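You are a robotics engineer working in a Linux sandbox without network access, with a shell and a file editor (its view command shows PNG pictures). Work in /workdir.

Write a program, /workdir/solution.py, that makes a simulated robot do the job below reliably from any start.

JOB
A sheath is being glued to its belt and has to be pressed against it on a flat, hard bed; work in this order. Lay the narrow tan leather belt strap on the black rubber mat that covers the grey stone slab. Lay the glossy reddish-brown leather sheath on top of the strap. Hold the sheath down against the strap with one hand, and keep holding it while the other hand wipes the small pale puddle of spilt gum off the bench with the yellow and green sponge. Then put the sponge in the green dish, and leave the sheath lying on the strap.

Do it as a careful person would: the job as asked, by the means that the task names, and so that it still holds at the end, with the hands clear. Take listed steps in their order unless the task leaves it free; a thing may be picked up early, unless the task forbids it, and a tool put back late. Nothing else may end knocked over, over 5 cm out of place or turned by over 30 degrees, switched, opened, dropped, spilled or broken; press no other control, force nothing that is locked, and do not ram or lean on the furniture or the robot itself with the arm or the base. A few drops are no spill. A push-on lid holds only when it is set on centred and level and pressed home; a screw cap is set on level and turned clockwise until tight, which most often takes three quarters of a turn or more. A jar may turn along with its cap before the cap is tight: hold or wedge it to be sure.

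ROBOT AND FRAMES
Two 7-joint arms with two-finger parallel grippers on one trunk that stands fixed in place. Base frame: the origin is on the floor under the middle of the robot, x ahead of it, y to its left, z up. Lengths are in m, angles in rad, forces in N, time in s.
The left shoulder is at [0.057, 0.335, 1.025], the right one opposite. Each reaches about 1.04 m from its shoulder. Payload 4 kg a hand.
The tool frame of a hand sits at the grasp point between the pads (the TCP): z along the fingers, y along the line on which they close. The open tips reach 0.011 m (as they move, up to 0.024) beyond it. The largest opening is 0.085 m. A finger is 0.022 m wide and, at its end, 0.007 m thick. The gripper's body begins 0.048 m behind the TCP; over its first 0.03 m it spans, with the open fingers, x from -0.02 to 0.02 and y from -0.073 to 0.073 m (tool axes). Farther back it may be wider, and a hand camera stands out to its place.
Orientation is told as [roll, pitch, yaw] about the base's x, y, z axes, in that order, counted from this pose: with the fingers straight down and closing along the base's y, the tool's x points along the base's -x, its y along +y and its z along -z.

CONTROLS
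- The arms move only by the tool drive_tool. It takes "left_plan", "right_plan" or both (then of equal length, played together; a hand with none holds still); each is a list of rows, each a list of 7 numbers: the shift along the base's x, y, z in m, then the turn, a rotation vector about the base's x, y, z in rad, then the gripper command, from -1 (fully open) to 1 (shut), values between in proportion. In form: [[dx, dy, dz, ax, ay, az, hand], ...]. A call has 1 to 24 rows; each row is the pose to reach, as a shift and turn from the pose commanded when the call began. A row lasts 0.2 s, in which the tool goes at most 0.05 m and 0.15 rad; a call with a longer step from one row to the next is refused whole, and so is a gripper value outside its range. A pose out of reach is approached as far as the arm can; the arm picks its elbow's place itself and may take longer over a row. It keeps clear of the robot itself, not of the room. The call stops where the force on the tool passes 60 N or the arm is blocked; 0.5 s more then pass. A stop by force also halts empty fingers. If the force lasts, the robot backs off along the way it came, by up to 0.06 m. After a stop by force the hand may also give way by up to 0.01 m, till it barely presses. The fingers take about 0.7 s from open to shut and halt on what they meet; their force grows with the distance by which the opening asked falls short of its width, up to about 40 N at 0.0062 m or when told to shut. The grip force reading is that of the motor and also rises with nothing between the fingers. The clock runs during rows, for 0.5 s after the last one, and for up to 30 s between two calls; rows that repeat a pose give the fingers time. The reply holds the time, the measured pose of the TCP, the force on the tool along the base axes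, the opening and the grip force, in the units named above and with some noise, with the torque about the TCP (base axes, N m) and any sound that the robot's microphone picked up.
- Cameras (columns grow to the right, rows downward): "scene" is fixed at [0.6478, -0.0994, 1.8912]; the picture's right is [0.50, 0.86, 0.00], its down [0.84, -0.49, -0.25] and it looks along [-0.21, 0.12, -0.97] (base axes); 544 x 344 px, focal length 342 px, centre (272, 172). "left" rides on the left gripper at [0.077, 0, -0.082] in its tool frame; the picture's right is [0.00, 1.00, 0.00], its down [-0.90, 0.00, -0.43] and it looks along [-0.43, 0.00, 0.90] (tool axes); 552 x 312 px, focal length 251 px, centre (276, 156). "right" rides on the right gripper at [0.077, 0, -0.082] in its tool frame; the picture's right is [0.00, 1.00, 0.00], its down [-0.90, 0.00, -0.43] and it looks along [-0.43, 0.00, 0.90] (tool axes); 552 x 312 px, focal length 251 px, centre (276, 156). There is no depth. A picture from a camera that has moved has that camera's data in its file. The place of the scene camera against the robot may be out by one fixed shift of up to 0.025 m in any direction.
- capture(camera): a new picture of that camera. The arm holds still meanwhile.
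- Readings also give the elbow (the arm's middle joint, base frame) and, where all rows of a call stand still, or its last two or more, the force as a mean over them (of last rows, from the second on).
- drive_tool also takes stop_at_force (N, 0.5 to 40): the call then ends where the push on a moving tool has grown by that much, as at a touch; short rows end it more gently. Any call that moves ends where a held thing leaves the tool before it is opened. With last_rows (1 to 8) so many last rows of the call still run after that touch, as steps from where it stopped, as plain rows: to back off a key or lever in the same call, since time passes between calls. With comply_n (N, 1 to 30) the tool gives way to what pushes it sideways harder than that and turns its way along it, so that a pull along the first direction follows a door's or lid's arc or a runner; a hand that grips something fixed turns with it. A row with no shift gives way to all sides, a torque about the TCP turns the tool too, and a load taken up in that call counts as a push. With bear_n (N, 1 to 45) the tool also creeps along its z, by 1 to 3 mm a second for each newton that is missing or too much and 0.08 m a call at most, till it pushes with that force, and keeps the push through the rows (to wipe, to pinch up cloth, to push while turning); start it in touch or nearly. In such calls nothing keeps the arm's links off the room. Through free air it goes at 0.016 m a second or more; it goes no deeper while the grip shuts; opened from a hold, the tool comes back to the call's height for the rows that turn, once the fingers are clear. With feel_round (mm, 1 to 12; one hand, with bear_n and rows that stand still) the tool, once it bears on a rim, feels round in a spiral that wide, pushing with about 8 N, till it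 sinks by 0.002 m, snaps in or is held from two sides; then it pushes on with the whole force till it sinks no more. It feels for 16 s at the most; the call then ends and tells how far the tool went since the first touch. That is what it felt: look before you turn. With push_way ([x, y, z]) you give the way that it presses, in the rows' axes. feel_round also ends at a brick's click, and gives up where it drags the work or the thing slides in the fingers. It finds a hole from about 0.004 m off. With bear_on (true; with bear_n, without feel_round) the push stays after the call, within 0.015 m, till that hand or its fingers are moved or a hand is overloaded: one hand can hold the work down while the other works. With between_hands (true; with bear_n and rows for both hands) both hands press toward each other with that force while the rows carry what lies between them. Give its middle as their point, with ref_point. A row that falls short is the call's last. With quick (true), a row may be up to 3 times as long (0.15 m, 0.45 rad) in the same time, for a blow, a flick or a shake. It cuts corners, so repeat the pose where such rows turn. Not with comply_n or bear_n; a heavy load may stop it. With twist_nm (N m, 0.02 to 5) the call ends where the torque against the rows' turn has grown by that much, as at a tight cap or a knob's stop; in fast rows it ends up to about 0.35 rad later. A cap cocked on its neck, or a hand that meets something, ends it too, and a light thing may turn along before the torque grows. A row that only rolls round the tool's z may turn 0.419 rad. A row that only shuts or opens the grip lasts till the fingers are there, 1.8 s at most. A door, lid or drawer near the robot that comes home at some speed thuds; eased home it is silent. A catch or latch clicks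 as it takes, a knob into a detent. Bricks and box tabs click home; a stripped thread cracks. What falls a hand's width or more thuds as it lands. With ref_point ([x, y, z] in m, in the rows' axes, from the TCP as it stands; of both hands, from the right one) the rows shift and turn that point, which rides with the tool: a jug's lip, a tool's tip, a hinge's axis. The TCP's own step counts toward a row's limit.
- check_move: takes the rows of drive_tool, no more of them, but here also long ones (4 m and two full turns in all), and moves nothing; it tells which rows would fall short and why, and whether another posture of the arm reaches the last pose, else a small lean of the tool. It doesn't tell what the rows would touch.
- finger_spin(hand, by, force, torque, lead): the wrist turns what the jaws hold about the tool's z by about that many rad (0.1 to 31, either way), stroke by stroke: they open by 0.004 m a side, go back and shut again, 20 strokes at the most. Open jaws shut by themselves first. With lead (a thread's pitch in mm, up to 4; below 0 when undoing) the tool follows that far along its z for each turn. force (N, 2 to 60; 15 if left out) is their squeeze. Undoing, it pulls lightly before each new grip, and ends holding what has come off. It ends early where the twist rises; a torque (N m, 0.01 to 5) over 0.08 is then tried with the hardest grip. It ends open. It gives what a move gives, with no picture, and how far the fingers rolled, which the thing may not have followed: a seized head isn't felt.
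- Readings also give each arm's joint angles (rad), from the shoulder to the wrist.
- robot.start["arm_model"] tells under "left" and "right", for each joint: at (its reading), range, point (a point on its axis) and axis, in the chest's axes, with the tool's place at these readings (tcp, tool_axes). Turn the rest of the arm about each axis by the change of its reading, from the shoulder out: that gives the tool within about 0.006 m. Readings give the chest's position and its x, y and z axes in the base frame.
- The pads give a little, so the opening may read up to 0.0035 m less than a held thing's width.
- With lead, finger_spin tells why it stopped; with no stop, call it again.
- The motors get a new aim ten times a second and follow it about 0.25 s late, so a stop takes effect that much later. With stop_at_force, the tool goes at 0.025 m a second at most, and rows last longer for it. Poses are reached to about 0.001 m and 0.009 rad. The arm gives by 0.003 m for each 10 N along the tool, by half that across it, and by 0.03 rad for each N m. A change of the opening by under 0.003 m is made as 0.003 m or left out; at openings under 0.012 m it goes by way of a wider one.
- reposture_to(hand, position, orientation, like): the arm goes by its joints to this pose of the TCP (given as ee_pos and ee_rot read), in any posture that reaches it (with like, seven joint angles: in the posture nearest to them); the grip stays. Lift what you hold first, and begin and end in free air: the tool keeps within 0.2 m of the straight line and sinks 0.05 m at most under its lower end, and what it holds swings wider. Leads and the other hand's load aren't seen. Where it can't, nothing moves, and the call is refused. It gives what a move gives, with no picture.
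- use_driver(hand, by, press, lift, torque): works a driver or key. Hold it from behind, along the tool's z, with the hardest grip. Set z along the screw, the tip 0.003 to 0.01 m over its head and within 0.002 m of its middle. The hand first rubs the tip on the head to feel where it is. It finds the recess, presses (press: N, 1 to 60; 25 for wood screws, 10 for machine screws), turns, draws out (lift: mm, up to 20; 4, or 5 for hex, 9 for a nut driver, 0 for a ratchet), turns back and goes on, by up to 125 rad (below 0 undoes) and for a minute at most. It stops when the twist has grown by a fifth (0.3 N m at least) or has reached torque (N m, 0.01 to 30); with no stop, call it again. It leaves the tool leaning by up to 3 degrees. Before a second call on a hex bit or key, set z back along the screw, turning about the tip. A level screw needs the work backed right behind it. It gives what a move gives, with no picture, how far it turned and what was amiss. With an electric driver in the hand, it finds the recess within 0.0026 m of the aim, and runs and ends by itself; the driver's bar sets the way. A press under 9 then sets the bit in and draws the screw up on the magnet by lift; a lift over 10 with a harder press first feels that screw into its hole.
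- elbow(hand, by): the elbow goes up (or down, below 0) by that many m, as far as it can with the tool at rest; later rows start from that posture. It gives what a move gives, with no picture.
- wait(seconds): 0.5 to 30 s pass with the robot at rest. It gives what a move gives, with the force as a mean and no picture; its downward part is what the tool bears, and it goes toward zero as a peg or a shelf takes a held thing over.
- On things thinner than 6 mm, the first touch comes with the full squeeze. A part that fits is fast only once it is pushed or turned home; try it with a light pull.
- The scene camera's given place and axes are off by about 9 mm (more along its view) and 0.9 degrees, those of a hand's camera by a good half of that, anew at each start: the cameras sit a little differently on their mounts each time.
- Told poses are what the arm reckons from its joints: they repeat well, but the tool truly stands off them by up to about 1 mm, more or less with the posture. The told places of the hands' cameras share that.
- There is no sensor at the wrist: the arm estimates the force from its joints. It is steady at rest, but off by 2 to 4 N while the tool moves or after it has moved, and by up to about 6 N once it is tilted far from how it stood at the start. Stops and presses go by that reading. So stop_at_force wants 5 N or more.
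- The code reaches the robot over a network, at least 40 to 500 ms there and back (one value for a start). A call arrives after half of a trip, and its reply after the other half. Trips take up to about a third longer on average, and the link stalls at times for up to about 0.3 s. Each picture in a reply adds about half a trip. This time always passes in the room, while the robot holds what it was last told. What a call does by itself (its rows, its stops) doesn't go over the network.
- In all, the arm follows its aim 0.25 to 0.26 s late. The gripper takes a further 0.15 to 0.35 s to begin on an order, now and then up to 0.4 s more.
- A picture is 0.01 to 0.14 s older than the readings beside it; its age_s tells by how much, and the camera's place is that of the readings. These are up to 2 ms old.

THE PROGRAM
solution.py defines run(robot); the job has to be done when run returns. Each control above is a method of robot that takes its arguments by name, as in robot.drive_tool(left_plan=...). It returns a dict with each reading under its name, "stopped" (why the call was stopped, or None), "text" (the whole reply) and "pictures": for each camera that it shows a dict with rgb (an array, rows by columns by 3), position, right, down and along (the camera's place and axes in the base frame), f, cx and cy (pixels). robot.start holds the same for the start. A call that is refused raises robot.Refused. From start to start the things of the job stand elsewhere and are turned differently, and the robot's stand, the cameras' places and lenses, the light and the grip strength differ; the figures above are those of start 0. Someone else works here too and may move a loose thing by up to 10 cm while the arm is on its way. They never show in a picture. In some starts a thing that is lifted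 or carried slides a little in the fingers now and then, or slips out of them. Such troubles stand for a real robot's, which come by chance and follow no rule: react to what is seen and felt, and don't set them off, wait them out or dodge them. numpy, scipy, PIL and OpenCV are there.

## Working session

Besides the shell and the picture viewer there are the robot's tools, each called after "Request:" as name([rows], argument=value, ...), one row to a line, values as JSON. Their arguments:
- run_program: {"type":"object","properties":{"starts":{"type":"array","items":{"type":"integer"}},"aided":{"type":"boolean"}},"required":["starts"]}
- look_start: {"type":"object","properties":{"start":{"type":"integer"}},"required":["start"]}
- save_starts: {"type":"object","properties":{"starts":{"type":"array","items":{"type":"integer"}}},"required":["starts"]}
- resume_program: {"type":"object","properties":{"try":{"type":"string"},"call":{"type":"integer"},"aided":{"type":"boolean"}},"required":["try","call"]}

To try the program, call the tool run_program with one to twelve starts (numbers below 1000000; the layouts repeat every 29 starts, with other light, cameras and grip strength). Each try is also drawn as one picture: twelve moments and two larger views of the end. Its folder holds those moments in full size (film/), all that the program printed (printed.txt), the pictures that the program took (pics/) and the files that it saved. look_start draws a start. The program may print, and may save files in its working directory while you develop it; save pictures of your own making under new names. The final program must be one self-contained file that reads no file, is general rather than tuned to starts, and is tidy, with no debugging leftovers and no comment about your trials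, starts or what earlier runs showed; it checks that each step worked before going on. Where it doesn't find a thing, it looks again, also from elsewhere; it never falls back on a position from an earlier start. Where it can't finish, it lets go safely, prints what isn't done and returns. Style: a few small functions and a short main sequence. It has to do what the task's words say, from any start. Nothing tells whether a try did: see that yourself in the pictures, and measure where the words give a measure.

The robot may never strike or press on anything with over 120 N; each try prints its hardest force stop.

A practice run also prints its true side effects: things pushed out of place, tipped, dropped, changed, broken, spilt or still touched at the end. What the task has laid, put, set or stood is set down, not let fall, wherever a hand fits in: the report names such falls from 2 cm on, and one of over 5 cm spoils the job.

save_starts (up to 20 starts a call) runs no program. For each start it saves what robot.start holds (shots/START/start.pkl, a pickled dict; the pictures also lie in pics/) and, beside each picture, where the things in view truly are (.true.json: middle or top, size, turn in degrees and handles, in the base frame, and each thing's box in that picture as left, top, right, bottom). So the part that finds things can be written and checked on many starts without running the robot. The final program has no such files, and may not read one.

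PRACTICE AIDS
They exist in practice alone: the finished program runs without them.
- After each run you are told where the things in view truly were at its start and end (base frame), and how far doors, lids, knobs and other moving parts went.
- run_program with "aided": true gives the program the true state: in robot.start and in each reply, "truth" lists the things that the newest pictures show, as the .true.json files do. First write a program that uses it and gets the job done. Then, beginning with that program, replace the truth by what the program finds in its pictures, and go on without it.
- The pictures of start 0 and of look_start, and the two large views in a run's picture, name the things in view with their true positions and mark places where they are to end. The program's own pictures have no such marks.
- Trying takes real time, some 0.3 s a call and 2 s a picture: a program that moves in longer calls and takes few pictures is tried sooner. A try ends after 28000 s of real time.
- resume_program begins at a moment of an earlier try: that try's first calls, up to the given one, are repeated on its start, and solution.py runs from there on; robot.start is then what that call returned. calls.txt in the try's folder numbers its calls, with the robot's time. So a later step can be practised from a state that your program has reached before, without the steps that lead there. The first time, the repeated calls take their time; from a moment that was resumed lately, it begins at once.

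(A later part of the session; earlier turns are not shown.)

View /workdir/view/a.png

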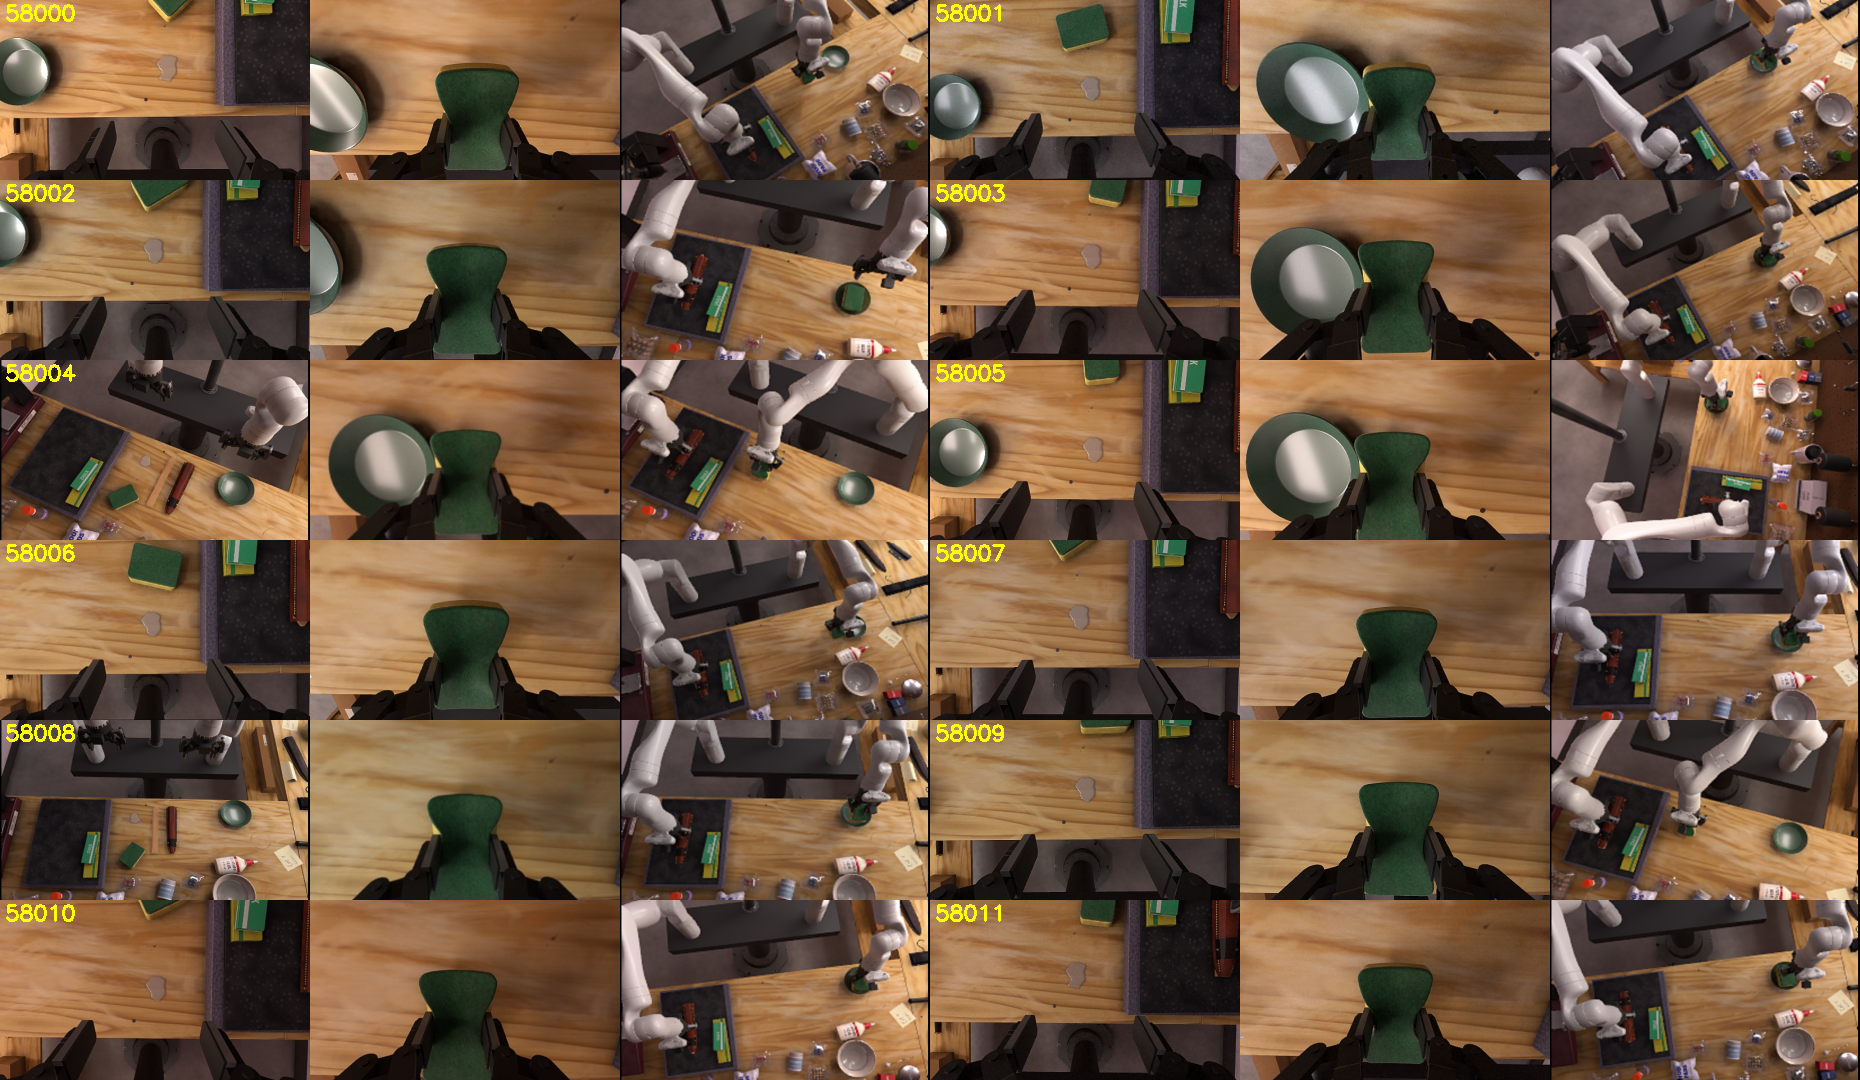

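```bash
cd /workdir && ls runs/033_start58000 runs/033_start58000/film; cat tools/gumsheet.py; for d in runs/033_*; do echo "== $d"; cat $d/printed.txt; done
```

```text
runs/033_start58000:
calls.txt
film
film.png
pics
printed.txt
solution.py

runs/033_start58000/film:
00_0s.png
01_13s.png
02_31s.png
03_49s.png
04_69s.png
05_88s.png
06_104s.png
07_126s.png
08_141s.png
09_158s.png
10_188s.png
11_214s.png
"""for each try: the left hand's picture of the puddle before and after the wipe, and the last scene picture before the hold ends"""
import cv2,glob,sys,json,numpy as np,os
rows=[]
for d in sys.argv[1:]:
    P=[]
    for f in sorted(glob.glob(d+'/pics/*_left.png')):
        j=json.load(open(f[:-4]+'.json'));P.append((f,np.array(j['position'])))
    before=[f for f,p in P if p[2]>1.18 and abs(p[1])<0.09 and p[0]<0.62]
    after=[f for f,p in P if p[2]<1.13 and p[1]<0.18 and p[0]<0.68]
    film=sorted(glob.glob(d+'/film/*'))
    ims=[cv2.resize(cv2.imread(f),(310,180),interpolation=cv2.INTER_AREA) for f in (before[0] if before else film[0],after[-1],film[-2])]
    cv2.putText(ims[0],d.split('start')[1],(5,20),0,.7,(0,255,255),2);rows.append(np.hstack(ims))
if len(rows)%2:rows.append(rows[0]*0)
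cv2.imwrite('/workdir/view/a.png',np.vstack([np.hstack(rows[i:i+2]) for i in range(0,len(rows),2)]))
== runs/033_start58000
trying again: the strap has slipped from the fingers
== runs/033_start58001
== runs/033_start58002
== runs/033_start58003
trying again: the strap has been moved
== runs/033_start58004
trying again: the strap has been moved
trying again: the fingers have missed the strap
== runs/033_start58005
== runs/033_start58006
== runs/033_start58007
== runs/033_start58008
trying again: the strap has been moved
== runs/033_start58009
trying again: the strap has slipped from the fingers
== runs/033_start58010
== runs/033_start58011
```

```bash
cd /workdir && cat solution.py
```

```text
"""Lay the strap on the mat and the sheath on the strap, hold the sheath down with the right
hand while the left one wipes up the gum, and put the sponge in the dish.

A pose is [x, y, z, heading, lean, roll]. The heading is the way to the hand's camera; the
lean tips the fingers forward along the heading, the roll to its left.
"""
from collections import namedtuple
from contextlib import suppress
from itertools import product

import cv2
import numpy as np
from scipy.spatial.transform import Rotation

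Kind = namedtuple("Kind", "name length width height corner")
Spot = namedtuple("Spot", "xy heading level on_edge", defaults=[False])  # level: the height of what a thing lies on

STRAP = Kind("strap", 0.221, 0.025, 0.0035, 0.004)
STRAP_EDGE = Kind("strap on its edge", 0.221, 0.005, 0.020, 0.002)
SHEATH = Kind("sheath", 0.217, 0.041, 0.017, 0.020)
SPONGE = Kind("sponge", 0.090, 0.060, 0.032, 0.008)
DISH = Kind("dish", 0.130, 0.130, 0.024, 0.065)
SLAB = Kind("slab", 0.390, 0.300, 0.041, 0.0)
GUM = Kind("gum", 0.046, 0.046, 0.0, 0.023)

# The openings to come down with, to ask for, and as read when held; the tips' height over the ground;
# the largest tilts; the height over the bench at which the thing is carried.
Grip = namedtuple("Grip", "open shut held clearance lean roll lift")
GRIPS = {STRAP: Grip(0.044, 0.0, 0.025, 0.0, 0.35, 0.0, 0.066),
         SHEATH: Grip(0.062, 0.0, 0.043, 0.0, 0.45, 0.0, 0.066),
         SPONGE: Grip(0.085, 0.040, 0.039, 0.010, 0.6, 0.35, 0.044)}

HOLD_FORCE = 15
WIPE_FORCE = 6
ARM_SPAN = 0.72  # from shoulder to wrist, with a little to spare
HOVER = 0.08  # the TCP's height over the ground from which the hand comes down on a thing
MOST_HANG = 0.04  # no more is allowed for a drooping load, so that it never has far to fall
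BENCH = 0.910
BED = BENCH + SLAB.height
FRONT = 0.40  # things on the bench lie farther ahead than this
WIDE = 0.085  # the largest opening
CAMERA_PLACE = np.array([0.077, 0, -0.082])  # of a hand's camera, in the tool frame
CAMERA_AXES = np.array([[0, 1, 0], [-0.903, 0, -0.43], [-0.43, 0, 0.903]])


def along(heading):
    return np.array([np.cos(heading), np.sin(heading)])


def across(heading):
    return along(heading + np.pi / 2)


def ramp(value, zero, one):
    return np.clip((value - zero) / (one - zero), 0, 1)


def box(*spans):
    return np.array(list(product(*spans)))


def tip_reach(gap):
    """How far the finger tips stand out beyond the TCP at this opening."""
    return np.sqrt(0.057**2 - (gap / 2 - 0.006) ** 2) - 0.033


# ---------------------------------------------------------------- seeing

def colours(picture):
    """Log red/green, log green/blue and log brightness of each pixel."""
    log = np.log(cv2.GaussianBlur(np.float32(picture["rgb"]), (0, 0), 1.0) + 6)
    return np.dstack([log[..., 0] - log[..., 1], log[..., 1] - log[..., 2], log.mean(2)])


def wood_colour(picture):
    """The colour of the bench in this camera; all other colours are told against it."""
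    pixels = colours(picture).reshape(-1, 3)
    warm = pixels[(abs(pixels[:, 0] - 0.35) < 0.25) & (abs(pixels[:, 1] - 0.5) < 0.32)]
    return np.median(warm[warm[:, 2] >= np.percentile(warm[:, 2], 35)], axis=0)


def hand_pixels(picture, points, mount):
    """Where points in the tool frame show in the camera of that hand, shifted by mount."""
    d = (points - CAMERA_PLACE) @ CAMERA_AXES.T - mount
    return d[..., :2] / d[..., 2:] * picture["f"] + [picture["cx"] - 0.5, picture["cy"] - 0.5]


def hand_mask(picture, mount, gap, load=()):
    """The pixels that the fingers hide, and a load given by its corners in the tool frame."""
    y, tip = gap / 2, tip_reach(gap)
    finger = [box((-0.011, 0.011), (y, y + 0.007), (tip - 0.04, tip)),
              box((-0.011, 0.011), (y, y + 0.016), (tip - 0.05, tip - 0.014)),
              box((-0.02, 0.016), (y, 0.05 + y / 2), (-0.06, tip - 0.046))]
    mask = np.zeros(picture["rgb"].shape[:2], np.uint8)
    for corners, side in product([*finger, *load], (-1, 1)):
        pixels = hand_pixels(picture, corners * [1, side, 1], mount)
        cv2.fillConvexPoly(mask, cv2.convexHull(np.int32(pixels)), 1)
    return cv2.dilate(mask, np.ones((9, 9)))


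def fit_mount(picture, gap):
    """The shift of a hand's camera that puts the pads' edges where they show against the wood.

    Gives the contrast along these edges and the shift, in the camera's axes."""
    y, tip = gap / 2, tip_reach(gap)
    corners = np.array([[0.011, y + 0.007, tip - 0.01], [0.011, y + 0.007, tip], [0.011, y, tip],
                        [-0.011, y, tip], [-0.011, y, tip - 0.032]])
    edges = np.linspace(corners[:-1], corners[1:], 9)[1:-1]
    outward = 0.001 * np.array([[0, 1, 0], [0.8, 0, 1], [0, -0.5, 1], [-1, -0.7, 0]])
    rgb = cv2.GaussianBlur(np.float32(picture["rgb"]), (0, 0), 1.0)
    warm = rgb[..., 0] - rgb[..., 2]
    warm = ramp(warm, 0, np.percentile(warm, 75) + 10)
    best = np.zeros(3)
    for step, count in ((0.0015, 10), (0.0003, 6)):
        mounts = best + step * box(*[range(-count, count + 1)] * 3)
        contrast = -400 * (mounts**2).sum(1)
        for side, way in product((-1, 1), repeat=2):
            points = (edges + way * outward).reshape(-1, 3) * [1, side, 1]
            pixels = np.float32(hand_pixels(picture, points, mounts[:, None]))
            contrast += way * cv2.remap(warm, pixels, None, cv2.INTER_LINEAR, borderMode=cv2.BORDER_REPLICATE).mean(1) / 2
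        best = mounts[contrast.argmax()]
    return contrast.max(), best


class View:
    """A picture, with its colours and the mask of what the hand does not hide in it."""

    def __init__(self, picture, wood, eye, hidden=None):
        self.picture, self.eye = picture, eye
        self.red, self.yellow, self.light = np.moveaxis(colours(picture) - wood, 2, 0)
        self.seen = np.ones_like(self.red) if hidden is None else np.float32(hidden == 0)
        self.wood = (ramp(abs(self.red - 0.02), 0.2, 0.15) * ramp(abs(self.yellow - 0.03), 0.3, 0.22)
                     * ramp(self.light, -1.0, -0.8))

    def round_about(self, value, weight):
        """The weighted mean of a value within a few centimetres of each pixel."""
        sigma = 0.04 * self.picture["f"] / (self.eye[2] - BENCH)
        return cv2.GaussianBlur(value * weight, (0, 0), sigma) / (cv2.GaussianBlur(weight, (0, 0), sigma) + 1e-3)

    def against_wood(self, value):
        """A colour value less its mean on the wood round about, which follows light and shade."""
        return value - self.round_about(value, self.wood * self.seen)

    def likeness(self, kind, level=BENCH):
        """How much each pixel looks like that kind of thing, from 0 to 1."""
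        red, yellow, light = self.red, self.yellow, self.light
        if kind in (STRAP, STRAP_EDGE):
            pink = ramp(self.against_wood(red - 0.37 * yellow + 0.12 * light), 0.015, 0.045)
            alone = ramp(self.round_about(self.wood, self.seen), 0.6, 0.5) if level == BED else 0
            return self.wood * ramp(red, -0.09, -0.05) * np.maximum(pink, alone)
        if kind is SHEATH:
            return ramp(red - 0.4 * yellow, 0.17, 0.3) * ramp(red, -0.02, 0.1)
        if kind is SPONGE:
            return ramp(red, -0.28, -0.42) * ramp(yellow - red, 0.3, 0.48)
        if kind is DISH:
            return np.maximum(ramp(red, -0.22, -0.36), 0.5 * ramp(red, -0.12, -0.2) * ramp(light, -0.3, 0))
        if kind is SLAB:
            return ramp(yellow, -0.25, -0.35) * ramp(light, 0.1, -0.1)
        pale = self.against_wood(yellow)
        return ramp(pale, -0.11, -0.2) * ramp(light, -0.7, -0.45) * ramp(red, -0.33, -0.25)

    def plan(self, image, spot, half, step):
        """The image as seen from straight above, so many steps either way along and across a spot's heading."""
        p = self.picture
        lens = np.array([p["f"] * p["right"] + (p["cx"] - 0.5) * p["along"],
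                         p["f"] * p["down"] + (p["cy"] - 0.5) * p["along"], p["along"]])
        u, v = along(spot.heading) * step, across(spot.heading) * step
        grid = np.array([[*u, 0], [*v, 0], np.r_[spot.xy - half[0] * u - half[1] * v, spot.level] - self.eye]).T
        return cv2.warpPerspective(np.float32(image), lens @ grid, (2 * half[0] + 1, 2 * half[1] + 1),
                                   flags=cv2.INTER_LINEAR | cv2.WARP_INVERSE_MAP)

    def sweep(self, image, weights, spot, reach, step):
        """The weighted sum over the image's plan, for each shift of the weights by up to reach steps from a spot."""
        plan = self.plan(image, spot, [size // 2 + reach for size in weights.shape[::-1]], step)
        return cv2.matchTemplate(plan, np.float32(weights), cv2.TM_CCORR)


def shifts(spot, reach, step):
    """The points of a plan round a spot, and their distances from it."""
    u, v = np.meshgrid(*[np.arange(-reach, reach + 1) * step] * 2)
    return spot.xy + u[..., None] * along(spot.heading) + v[..., None] * across(spot.heading), np.hypot(u, v)


def outline(kind, step, margin=0.0, past_ends=0.0):
    """A thing's footprint as a mask, grown by a margin all round and by more past its ends."""
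    x, y = (np.arange(-(n := int(half / step)), n + 1) * step for half in (kind.length / 2 + 0.06, kind.width / 2 + 0.02))
    dx = abs(x)[None, :] - kind.length / 2 - past_ends + kind.corner
    dy = abs(y)[:, None] - kind.width / 2 + kind.corner
    distance = np.hypot(dx.clip(0), dy.clip(0)) + np.maximum(dx, dy).clip(None, 0) - kind.corner
    return ramp(distance - margin, step / 2, -step / 2)


def best_fit(view, images, kind, near, radius, headings, step, slab):
    """Slide a thing's outline over the view: it should be filled with its colour, its surround not.

    Gives the best fit's score, the share of it that is in sight, and its spot."""
    past_ends = 0.04 if kind is SHEATH else 0  # its black band could pass for its end
    inside, around = outline(kind, step), outline(kind, step, 0.016, past_ends) - outline(kind, step, 0.005)
    inside, around = inside / inside.sum(), around / around.sum() * {SLAB: 1, SHEATH: 4}.get(kind, 2)
    top, reach, fits = near.level + kind.height * (0.6 if kind is SHEATH else 1), int(radius / step), []
    for heading in headings:
        centre = Spot(near.xy, heading, top)
        share = view.sweep(images[1], inside, centre, reach, step)
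        score = view.sweep(images[0], 2 * inside - around, centre, reach, step) - share
        xy, distance = shifts(centre, reach, step)
        score[(distance > radius) | ~may_lie(slab, kind, Spot(xy, heading, near.level))] = -9
        best = np.unravel_index((score - min(0.15 / radius, 1.2) * distance).argmax(), score.shape)
        fits.append((score[best], share[best], Spot(xy[best], heading, near.level)))
    return max(fits, key=lambda fit: fit[0])


def find(view, kind, near, radius, slab=None):
    """The spot of a thing within that radius of a point, on the bench or on the slab, or None."""
    best, found, turned = 0, None, kind.length > kind.width
    least = 0.7 if kind is STRAP_EDGE else 0.3  # a thin line is easily mimicked
    for level in (BENCH, BED) if kind in (STRAP, STRAP_EDGE, SHEATH) else (BENCH,):
        like = view.likeness(kind, level)
        telling = np.maximum(like, view.wood) if kind in (SHEATH, DISH, SLAB) else 1  # gloss or a thing on top tells nothing
        images = like * view.seen, telling * view.seen
        headings = np.radians(np.arange(-90, 90, 5)) if turned else [0.0]
        *_, rough = best_fit(view, images, kind, Spot(near, 0, level), radius, headings, 0.004, slab)
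        headings = rough.heading + np.radians(np.arange(-4, 4.1, 0.5)) if turned else [0.0]
        score, share, spot = best_fit(view, images, kind, rough, 0.015, headings, 0.002 if kind is SLAB else 0.001, slab)
        if share > least - 0.02 and score > max(least * share, best):
            best, found = score, spot._replace(on_edge=kind is STRAP_EDGE)
    return found


def slab_inset(slab, xy):
    """How far a point lies inside the slab's edge."""
    return np.minimum(SLAB.length / 2 - abs((xy - slab.xy) @ along(slab.heading)),
                      SLAB.width / 2 - abs((xy - slab.xy) @ across(slab.heading)))


def end_insets(slab, kind, spot):
    return [slab_inset(slab, spot.xy + way * kind.length / 2 * along(spot.heading)) for way in (-1, 1)]


def may_lie(slab, kind, spot):
    """Whether a thing at that spot has an end over the slab or over the bench, as its level has it."""
    ends = end_insets(slab, kind, spot) if slab and kind is not SLAB else (-1, -1)
    on_slab = (np.minimum if kind is STRAP_EDGE else np.maximum)(*ends) > 0.02
    return (spot.xy[..., 0] > FRONT) & (on_slab if spot.level == BED else np.minimum(*ends) < 0.02)


def leans(slab, kind, spot):
    """Whether a thing juts so far over the slab's edge that its outer end may be down on the bench."""
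    ends = end_insets(slab, kind, spot)
    return max(ends) > -0.01 and min(ends) < -0.04


def same_place(a, b, lengthwise, sideways, turn=np.inf):
    shift = a.xy - b.xy
    return (abs(shift @ along(b.heading)) < lengthwise and abs(shift @ across(b.heading)) < sideways
            and abs(np.sin(a.heading - b.heading)) < turn)


def abreast(spot, xy):
    """The spot, slid along its heading till it is abreast of a point."""
    return spot._replace(xy=spot.xy + along(spot.heading) * ((xy - spot.xy) @ along(spot.heading)))


def in_line(seen, laid):
    """A seen spot, set on the line along which the hand has laid the thing if the two agree.

    The fingers centre what they lay, which tells its line better than a camera does."""
    return abreast(laid, seen.xy) if same_place(seen, laid, 0.05, 0.007, 0.05) else seen


def clear_spot(view, bare, wish, width):
    """The spot nearest to the wished one where a strip of that width has only bare pixels under it."""
    reach, step = 50, 0.004
    strip = np.ones((int(width / step) | 1, int((STRAP.length + 0.04) / step) | 1))
    xy, distance = shifts(wish, reach, step)
    merit = view.sweep(bare, strip / strip.size, wish, reach, step) - 0.3 * distance
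    return wish._replace(xy=xy.reshape(-1, 2)[merit.argmax()])


# ---------------------------------------------------------------- moving

class Unfinished(Exception):
    """A step can't be done."""


class Retry(Exception):
    """A step has gone wrong in a way that a new try may mend."""


def axes(pose):
    """The tool's axes in the base frame, as columns."""
    return Rotation.from_euler("ZYX", [pose[3], -pose[4], pose[5]]).as_matrix() * [1, -1, -1]


def at_height(pose, z):
    return np.r_[pose[:2], z, pose[3:]]


class Hand:
    """One arm with its gripper and camera."""

    def __init__(self, robot, side, readings):
        self.robot, self.side, self.readings = robot, side, readings
        self.sign = 1 if side == "left" else -1
        self.shoulder = np.array([0.06, 0.334 * self.sign, 1.025])
        self.gap = WIDE
        self.load = None  # the kind of thing held
        self.last = STRAP  # the kind of thing that the fingers last closed on
< truncated lines 308-440 >
...ot, past the load, or from as near as the arm reaches."""
    heading, lean = hand.facing(spot), hand.pose()[4] if hand.load else 0.42
    hand.rise(BED + 0.06)
    if hand.twist() > 1.2 and not hand.load:
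        hand.park()
    hand.gap = hand.gap if hand.load else WIDE
    x, y = spot.xy - 0.05 * along(heading) + (0.1 * across(heading) if hand.load else 0)
    y = max(y, hand.readings["right_ee_pos"][1] + 0.22) if hand.side == "left" else y
    hand.go(hand.within_reach(np.array([x, y, spot.level + height, heading, lean, 0])))
    return hand.look()


def locate(hand, spots, kind):
    """Find a thing with the hand's camera and note its spot."""
    for shape in (STRAP, STRAP_EDGE) if kind is STRAP and not hand.load else (kind,):
        for guess in guesses(hand, spots, kind):
            for _ in range(2):
                spot = find(look_down(hand, guess, 0.28 if kind is SLAB else 0.19), shape, guess.xy, 0.25, spots.get(SLAB))
                if spot is None:
                    break
                if spot.on_edge or same_place(spot, guess, 0.07, 0.07, 0.4):
                    spots[kind] = spot
                    return spot
                guess = spot
    raise Unfinished(f"the {kind.name} is not to be found")


def close_in(hand, spots, kind, pose_for):
    """Go to the pose for a thing's spot and look at it again, till it lies where it was expected."""
    for _ in range(4):
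        expected = spots[kind]
        hand.go(pose_for(expected), step=0.03)
        spot = find(hand.look(), kind, expected.xy, 0.13, spots[SLAB])
        if spot and same_place(spot, expected, 0.025, 0.012, 0.15):
            return abreast(spot, expected.xy)  # from so near, its ends don't both show
        spots[kind] = spot or expected
        if not (spot and hand.load):
            locate(hand, spots, kind)
    raise Retry(f"the {kind.name} does not stay in one place")


def carry_height(hand, level=BENCH):
    """The TCP's height at which the load just clears what lies in its way."""
    return hand.hang + max(BENCH + GRIPS[hand.load].lift, level + 0.022)


def grip_pose(hand, kind, spot):
    """The most upright pose over a thing's middle that the hand reaches, or None."""
    grip = GRIPS[kind]
    leans, rolls = np.arange(0, grip.lean + 0.01, 0.025), np.arange(-grip.roll, grip.roll + 0.01, 0.025)
    for lean, roll in sorted(product(leans, rolls), key=lambda tilt: tilt[0] ** 2 + 12 * tilt[1] ** 2):
        pose = np.r_[spot.xy, spot.level + HOVER, hand.facing(spot), lean, roll]
        if hand.reaches(pose):
            return pose


def tips_below(pose, gap):
    """How far the lowest corner of the finger tips is below the TCP."""
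    return -(box((-0.011, 0.011), (-gap / 2, gap / 2), [tip_reach(gap)]) @ axes(pose)[2]).min()


def barer_side(view, spot):
    """The way across a spot in which more bare ground shows, as a change of pose."""
    ground = view.wood if spot.level == BENCH else view.likeness(SLAB)
    bare = view.plan(ground * view.seen, spot, (20, 20), 0.004)
    return np.r_[np.copysign(1, bare[21:].sum() - bare[:20].sum()) * across(spot.heading), 0, 0, 0, 0]


def drag_clear(hand, kind, way):
    """Press the shut fingers on the flat thing under them and draw it over the bench."""
    hand.lower(at_height(hand.pose(), BENCH + kind.height + tips_below(hand.pose(), 0)), 0.005)
    hand.go(hand.pose() + 0.03 * way, step=0.006, bear_n=8, push_way=[0, 0, -1])


def topple(hand, above, spot):
    """Push the strap over with the shut fingers where it stands on its edge."""
    way = barer_side(hand.view, spot)
    beside, hand.gap = above - 0.02 * way, 0.0
    hand.go(beside)
    hand.lower(at_height(beside, spot.level + 0.014 + tips_below(beside, 0)), 0)
    hand.go(hand.pose() + 0.035 * way, step=0.006)


def pick(hand, spots, kind):
    """Take a thing by its middle, or after a miss nearer to one end, and lift it."""
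    def over(spot):
        pose = grip_pose(hand, kind, spot._replace(xy=spot.xy - hand.ahead * along(hand.facing(spot))))
        if pose is None:
            raise Retry(f"the {kind.name} is out of the {hand.side} hand's reach")
        hand.gap = grip.open
        return pose

    grip = GRIPS[kind]
    hand.ahead = kind.length * (0, 0.25, -0.25)[hand.misses % 3]
    if spots[kind].on_edge:
        topple(hand, over(spots[kind]), spots[kind])
        raise Retry(f"the {kind.name} stood on its edge")
    spot = close_in(hand, spots, kind, over)
    way, above, leaning = barer_side(hand.view, spot), over(spot), leans(spots[SLAB], kind, spot)
    ground = BENCH if leaning else spot.level
    hand.go(above)
    seat = at_height(above, ground + tips_below(above, grip.held) + grip.clearance)
    if grip.clearance:
        high = hand.lower(seat, 0)
    else:  # a flat thing: feel for what it lies on, and allow for the tips growing as they close
        growth = tips_below(above, grip.held) - tips_below(above, grip.open)
        high = hand.lower(seat, growth + 0.01) + growth
        hand.go(at_height(hand.pose(), seat[2] + high + 0.0003))
    last_seen = find(hand.look(), kind, spot.xy, 0.11, spots[SLAB])
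    if last_seen and not leaning and not same_place(last_seen, spot, 0.03, 0.015):
        raise Retry(f"the {kind.name} has been moved")
    hand.hang = min(hand.pose()[2] - ground, MOST_HANG)
    hand.misses = 0 if hand.grasp(kind) else hand.misses + 1
    if hand.misses:
        if high > 0.003 and spot.level == BENCH and not (leaning or grip.clearance):  # a finger stood on a neighbour
            drag_clear(hand, kind, way)
        raise Retry(f"the fingers have missed the {kind.name}")
    hand.rise(carry_height(hand, spot.level))


def carry_pose(hand, spot, aside=0.0):
    """The pose that holds the load level over a spot, or that far to the left of it."""
    heading = hand.facing(spot)
    xy = spot.xy + aside * across(heading) - hand.ahead * along(heading)
    return np.r_[xy, carry_height(hand, spot.level), heading, hand.pose()[4], 0]


def release(hand):
    """Open the fingers and draw them up. A sponge that clings to them is gripped again."""
    hand.load = None
    hand.set_gap(max(hand.gap, GRIPS[hand.last].open))
    hand.rise(hand.pose()[2] + 0.045)
    if hand.last is SPONGE:
        hand.grasp(SPONGE)


def set_down(hand, spots, spot):
    """Carry the load over a spot, lower it till it rests there, and let go."""
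    kind, above = hand.load, carry_pose(hand, spot)
    hand.go(above, step=0.03)
    if hand.lower(at_height(above, spot.level + hand.hang), 0.025) > 0.014:
        raise Retry(f"the {kind.name} has met something on its way down")
    spots[kind] = spot
    release(hand)
    if hand.load:
        raise Retry(f"the {kind.name} has clung to a finger")


def lay_ready(hand, spots, kind):
    """Lay a thing flat on bare bench near the slab."""
    wish = Spot(spots[SLAB].xy + [-0.08, SLAB.width / 2 + 0.18], 0.0, BENCH)
    view = look_down(hand, wish, 0.24)
    ready = clear_spot(view, view.wood * view.seen * (1 - view.likeness(GUM)), wish, 0.10)
    if not hand.load:
        pick(hand, spots, kind)
    set_down(hand, spots, ready)
    hand.park()


def fetch(right, left, spots, kind):
    """Get a thing into the right hand. If it lies too far off, the left hand first lays it ready."""
    if right.load:
        return
    if left.load or grip_pose(right, kind, locate(right, spots, kind)) is None:
        right.park()
        lay_ready(left, spots, kind)
    pick(right, spots, kind)


def bring_in(right, slab):
    """Carry the load end first along the slab's near part, till it has room to turn over the mat."""
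    pose = right.pose()
    middle = pose[:2] + right.ahead * along(pose[3])
    lane, gate = slab.xy + [-0.08, (SLAB.width + right.load.length) / 2]
    if min(end_insets(slab, right.load, Spot(middle, pose[3], BED))) < -0.04:
        pose = carry_pose(right, Spot(np.array([lane, min(middle[1], gate)]), slab.heading + np.pi / 2, BED))
    if middle[1] > slab.xy[1]:
        right.go(pose, np.r_[[lane, slab.xy[1] - 0.05] - right.ahead * along(pose[3]), pose[2:]], step=0.03)


def persist(step, hands, *arguments):
    """Do a step; after a mishap, clear the hands and begin it anew."""
    for _ in range(20):
        try:
            return step(*arguments)
        except Retry as mishap:
            print(f"trying again: {mishap}")
            for hand in hands:
                if hand.load:
                    hand.rise(carry_height(hand))
                elif hand.pose()[2] < 1.08:
                    release(hand)
            if len(hands) == 2 and not hands[0].load:
                hands[0].park()
    raise Unfinished("too many tries have failed")


# ---------------------------------------------------------------- the job

def lay_strap(right, left, spots):
    """Lay the strap on a bare part of the mat, near its middle."""
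    if "bed" not in spots:
        slab = locate(right, spots, SLAB)
        view = right.view
        bare = np.maximum(view.likeness(SLAB) * ramp(view.red, -0.4, -0.3), 1 - view.seen)
        spots["bed"] = clear_spot(view, bare, Spot(slab.xy - [0.02, 0.02], slab.heading, BED), 0.16)
    fetch(right, left, spots, STRAP)
    bring_in(right, spots[SLAB])
    set_down(right, spots, spots["bed"])
    strap = locate(right, spots, STRAP)
    if strap.on_edge or not same_place(strap, spots["bed"], 0.035, 0.02, 0.2):
        raise Retry("the strap does not lie where it should")
    spots[STRAP] = in_line(strap, spots["bed"])


def sheath_on_strap(right, spots):
    return same_place(locate(right, spots, SHEATH), spots[STRAP], 0.03, 0.007, 0.07)


def lay_sheath(right, left, spots):
    """Lay the sheath along the strap, middle on middle."""
    fetch(right, left, spots, SHEATH)
    bring_in(right, spots[SLAB])
    laid = spots[STRAP]
    strap = spots[STRAP] = in_line(close_in(right, spots, STRAP, lambda spot: carry_pose(right, spot, -0.07)), laid)
    set_down(right, spots, strap._replace(level=strap.level + STRAP.height))
    if not sheath_on_strap(right, spots):
        raise Retry("the sheath does not lie on the strap")


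def hold_sheath(right, left, spots):
    """Press on the sheath's middle with the shut fingers, and keep the push on."""
    sheath = in_line(spots[SHEATH], spots[STRAP])
    top = np.r_[sheath.xy, BED + STRAP.height + SHEATH.height + tip_reach(0), right.facing(sheath), 0, 0]
    right.gap = 0.0
    right.go(at_height(top, top[2] + 0.04))
    right.set_gap(0.0)
    if abs(right.lower(top, 0.01)) > 0.007:
        if not sheath_on_strap(right, spots):
            persist(lay_sheath, [left, right], right, left, spots)
        raise Retry("the fingers have missed the sheath's top")
    right.drive([right.pose()] * 8, bear_n=HOLD_FORCE, bear_on=True)


def keep_holding(right):
    """Make sure that the hand still presses."""
    for _ in range(3):
        right.readings.update(right.robot.wait(seconds=0.5))
        if right.read("contact_force")[2] > 0.6 * HOLD_FORCE:
            return
        right.drive([right.pose()] * 8, bear_n=HOLD_FORCE, bear_on=True)
    raise Unfinished("the sheath can't be held down")


def gum_left(left, gum):
    """Look from the side at the puddle's place. Gives the middle of what is left of it, or None."""
    left.rise(carry_height(left))
    left.go(carry_pose(left, gum, 0.11), step=0.03)
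    view, reach, step = left.look(), 52, 0.001
    thick = view.likeness(GUM) * (view.against_wood(view.yellow) < -0.22) * view.seen
    pale = np.uint8(view.plan(thick, gum, (reach, reach), step) > 0.5)
    points = shifts(gum, reach, step)[0][cv2.morphologyEx(pale, cv2.MORPH_OPEN, np.ones((3, 3))) > 0]
    if len(points) > 25:
        return gum._replace(xy=points.mean(0))


def wipe_gum(right, left, spots):
    """Wipe to and fro over the puddle, alongside the slab, till none of it shows."""
    if GUM not in spots:
        locate(left, spots, DISH)
        locate(left, spots, GUM)
    if not left.load:
        locate(left, spots, SPONGE)
        pick(left, spots, SPONGE)
    rest = gum = spots[GUM]._replace(heading=spots[SLAB].heading)
    for _ in range(4):
        keep_holding(right)
        above = carry_pose(left, rest)
        left.go(above, step=0.03)
        left.lower(at_height(above, BENCH + left.hang), 0.012)
        start = left.pose()
        strokes = [(0.035, 0), (-0.025, -0.012), (0.035, -0.012), (-0.025, 0.012), (0.035, 0.012), (0, 0)]
        left.go(*(start + np.r_[a * along(start[3]) + b * across(start[3]), 0, 0, 0, 0] for a, b in strokes * 2),
                step=0.016, bear_n=WIPE_FORCE, push_way=[0, 0, -1])
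        rest = gum_left(left, gum)
        if rest is None:
            return
    print("not done in full: some gum still shows")


def stow_sponge(left, spots):
    """Set the sponge down in the middle of the dish."""
    if not left.load:
        locate(left, spots, SPONGE)
        pick(left, spots, SPONGE)
    dish = close_in(left, spots, DISH, lambda spot: carry_pose(left, spot, -0.1))
    set_down(left, spots, dish._replace(level=dish.level + 0.004))
    dish = locate(left, spots, DISH)
    sponge = find(left.view, SPONGE, dish.xy, 0.1)
    if sponge is None or np.linalg.norm(sponge.xy - dish.xy) > 0.02:
        raise Retry("the sponge does not lie in the dish")


def leave_sheath(right, spots):
    """Take the hand off the sheath, and see that it stays on the strap."""
    right.rise(right.pose()[2] + 0.06)
    if not sheath_on_strap(right, spots):
        raise Unfinished("the sheath has shifted on the strap")


def clear_hands(hands):
    """Set down whatever is still held, and draw both hands back."""
    for hand in hands:
        try:
            if hand.load:
                hand.lower(at_height(hand.pose(), BENCH + hand.hang), 0.015)
                release(hand)
            hand.park()
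        except (Retry, hand.robot.Refused) as trouble:
            print(f"the {hand.side} hand could not be drawn back: {trouble}")


def run(robot):
    readings, spots = dict(robot.start), {}
    left, right = Hand(robot, "left", readings), Hand(robot, "right", readings)
    steps = [("clear the view", [], left.park),
             ("lay the strap on the mat", [left, right], lay_strap, right, left, spots),
             ("lay the sheath on the strap", [left, right], lay_sheath, right, left, spots),
             ("hold the sheath down", [right], hold_sheath, right, left, spots),
             ("wipe up the gum", [left], wipe_gum, right, left, spots),
             ("put the sponge in the dish", [left], stow_sponge, left, spots),
             ("leave the sheath on the strap", [right], leave_sheath, right, spots)]
    try:
        while steps:
            _, hands, step, *arguments = steps[0]
            persist(step, hands, *arguments)
            steps.pop(0)
    except (Unfinished, Retry, robot.Refused) as trouble:
        print(f"stopped, as {trouble}; not done: {', '.join(step[0] for step in steps)}")
    clear_hands([left, right])
```

```bash
cd /workdir && cat > tools/endsheet.py <<'E'
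import cv2,glob,sys,numpy as np
ims=[]
for d in sys.argv[1:]:
    im=cv2.imread(sorted(glob.glob(d+'/film/*'))[-1])
    im=cv2.resize(im,(620,392),interpolation=cv2.INTER_CUBIC)
    cv2.putText(im,d.split('start')[1],(5,20),0,.7,(0,255,255),2);ims.append(im)
while len(ims)%3: ims.append(ims[0]*0)
cv2.imwrite('/workdir/view/b.png',np.vstack([np.hstack(ims[i:i+3]) for i in range(0,len(ims),3)]))
E
python3 tools/endsheet.py runs/033_*
```

```text
(no output)
```

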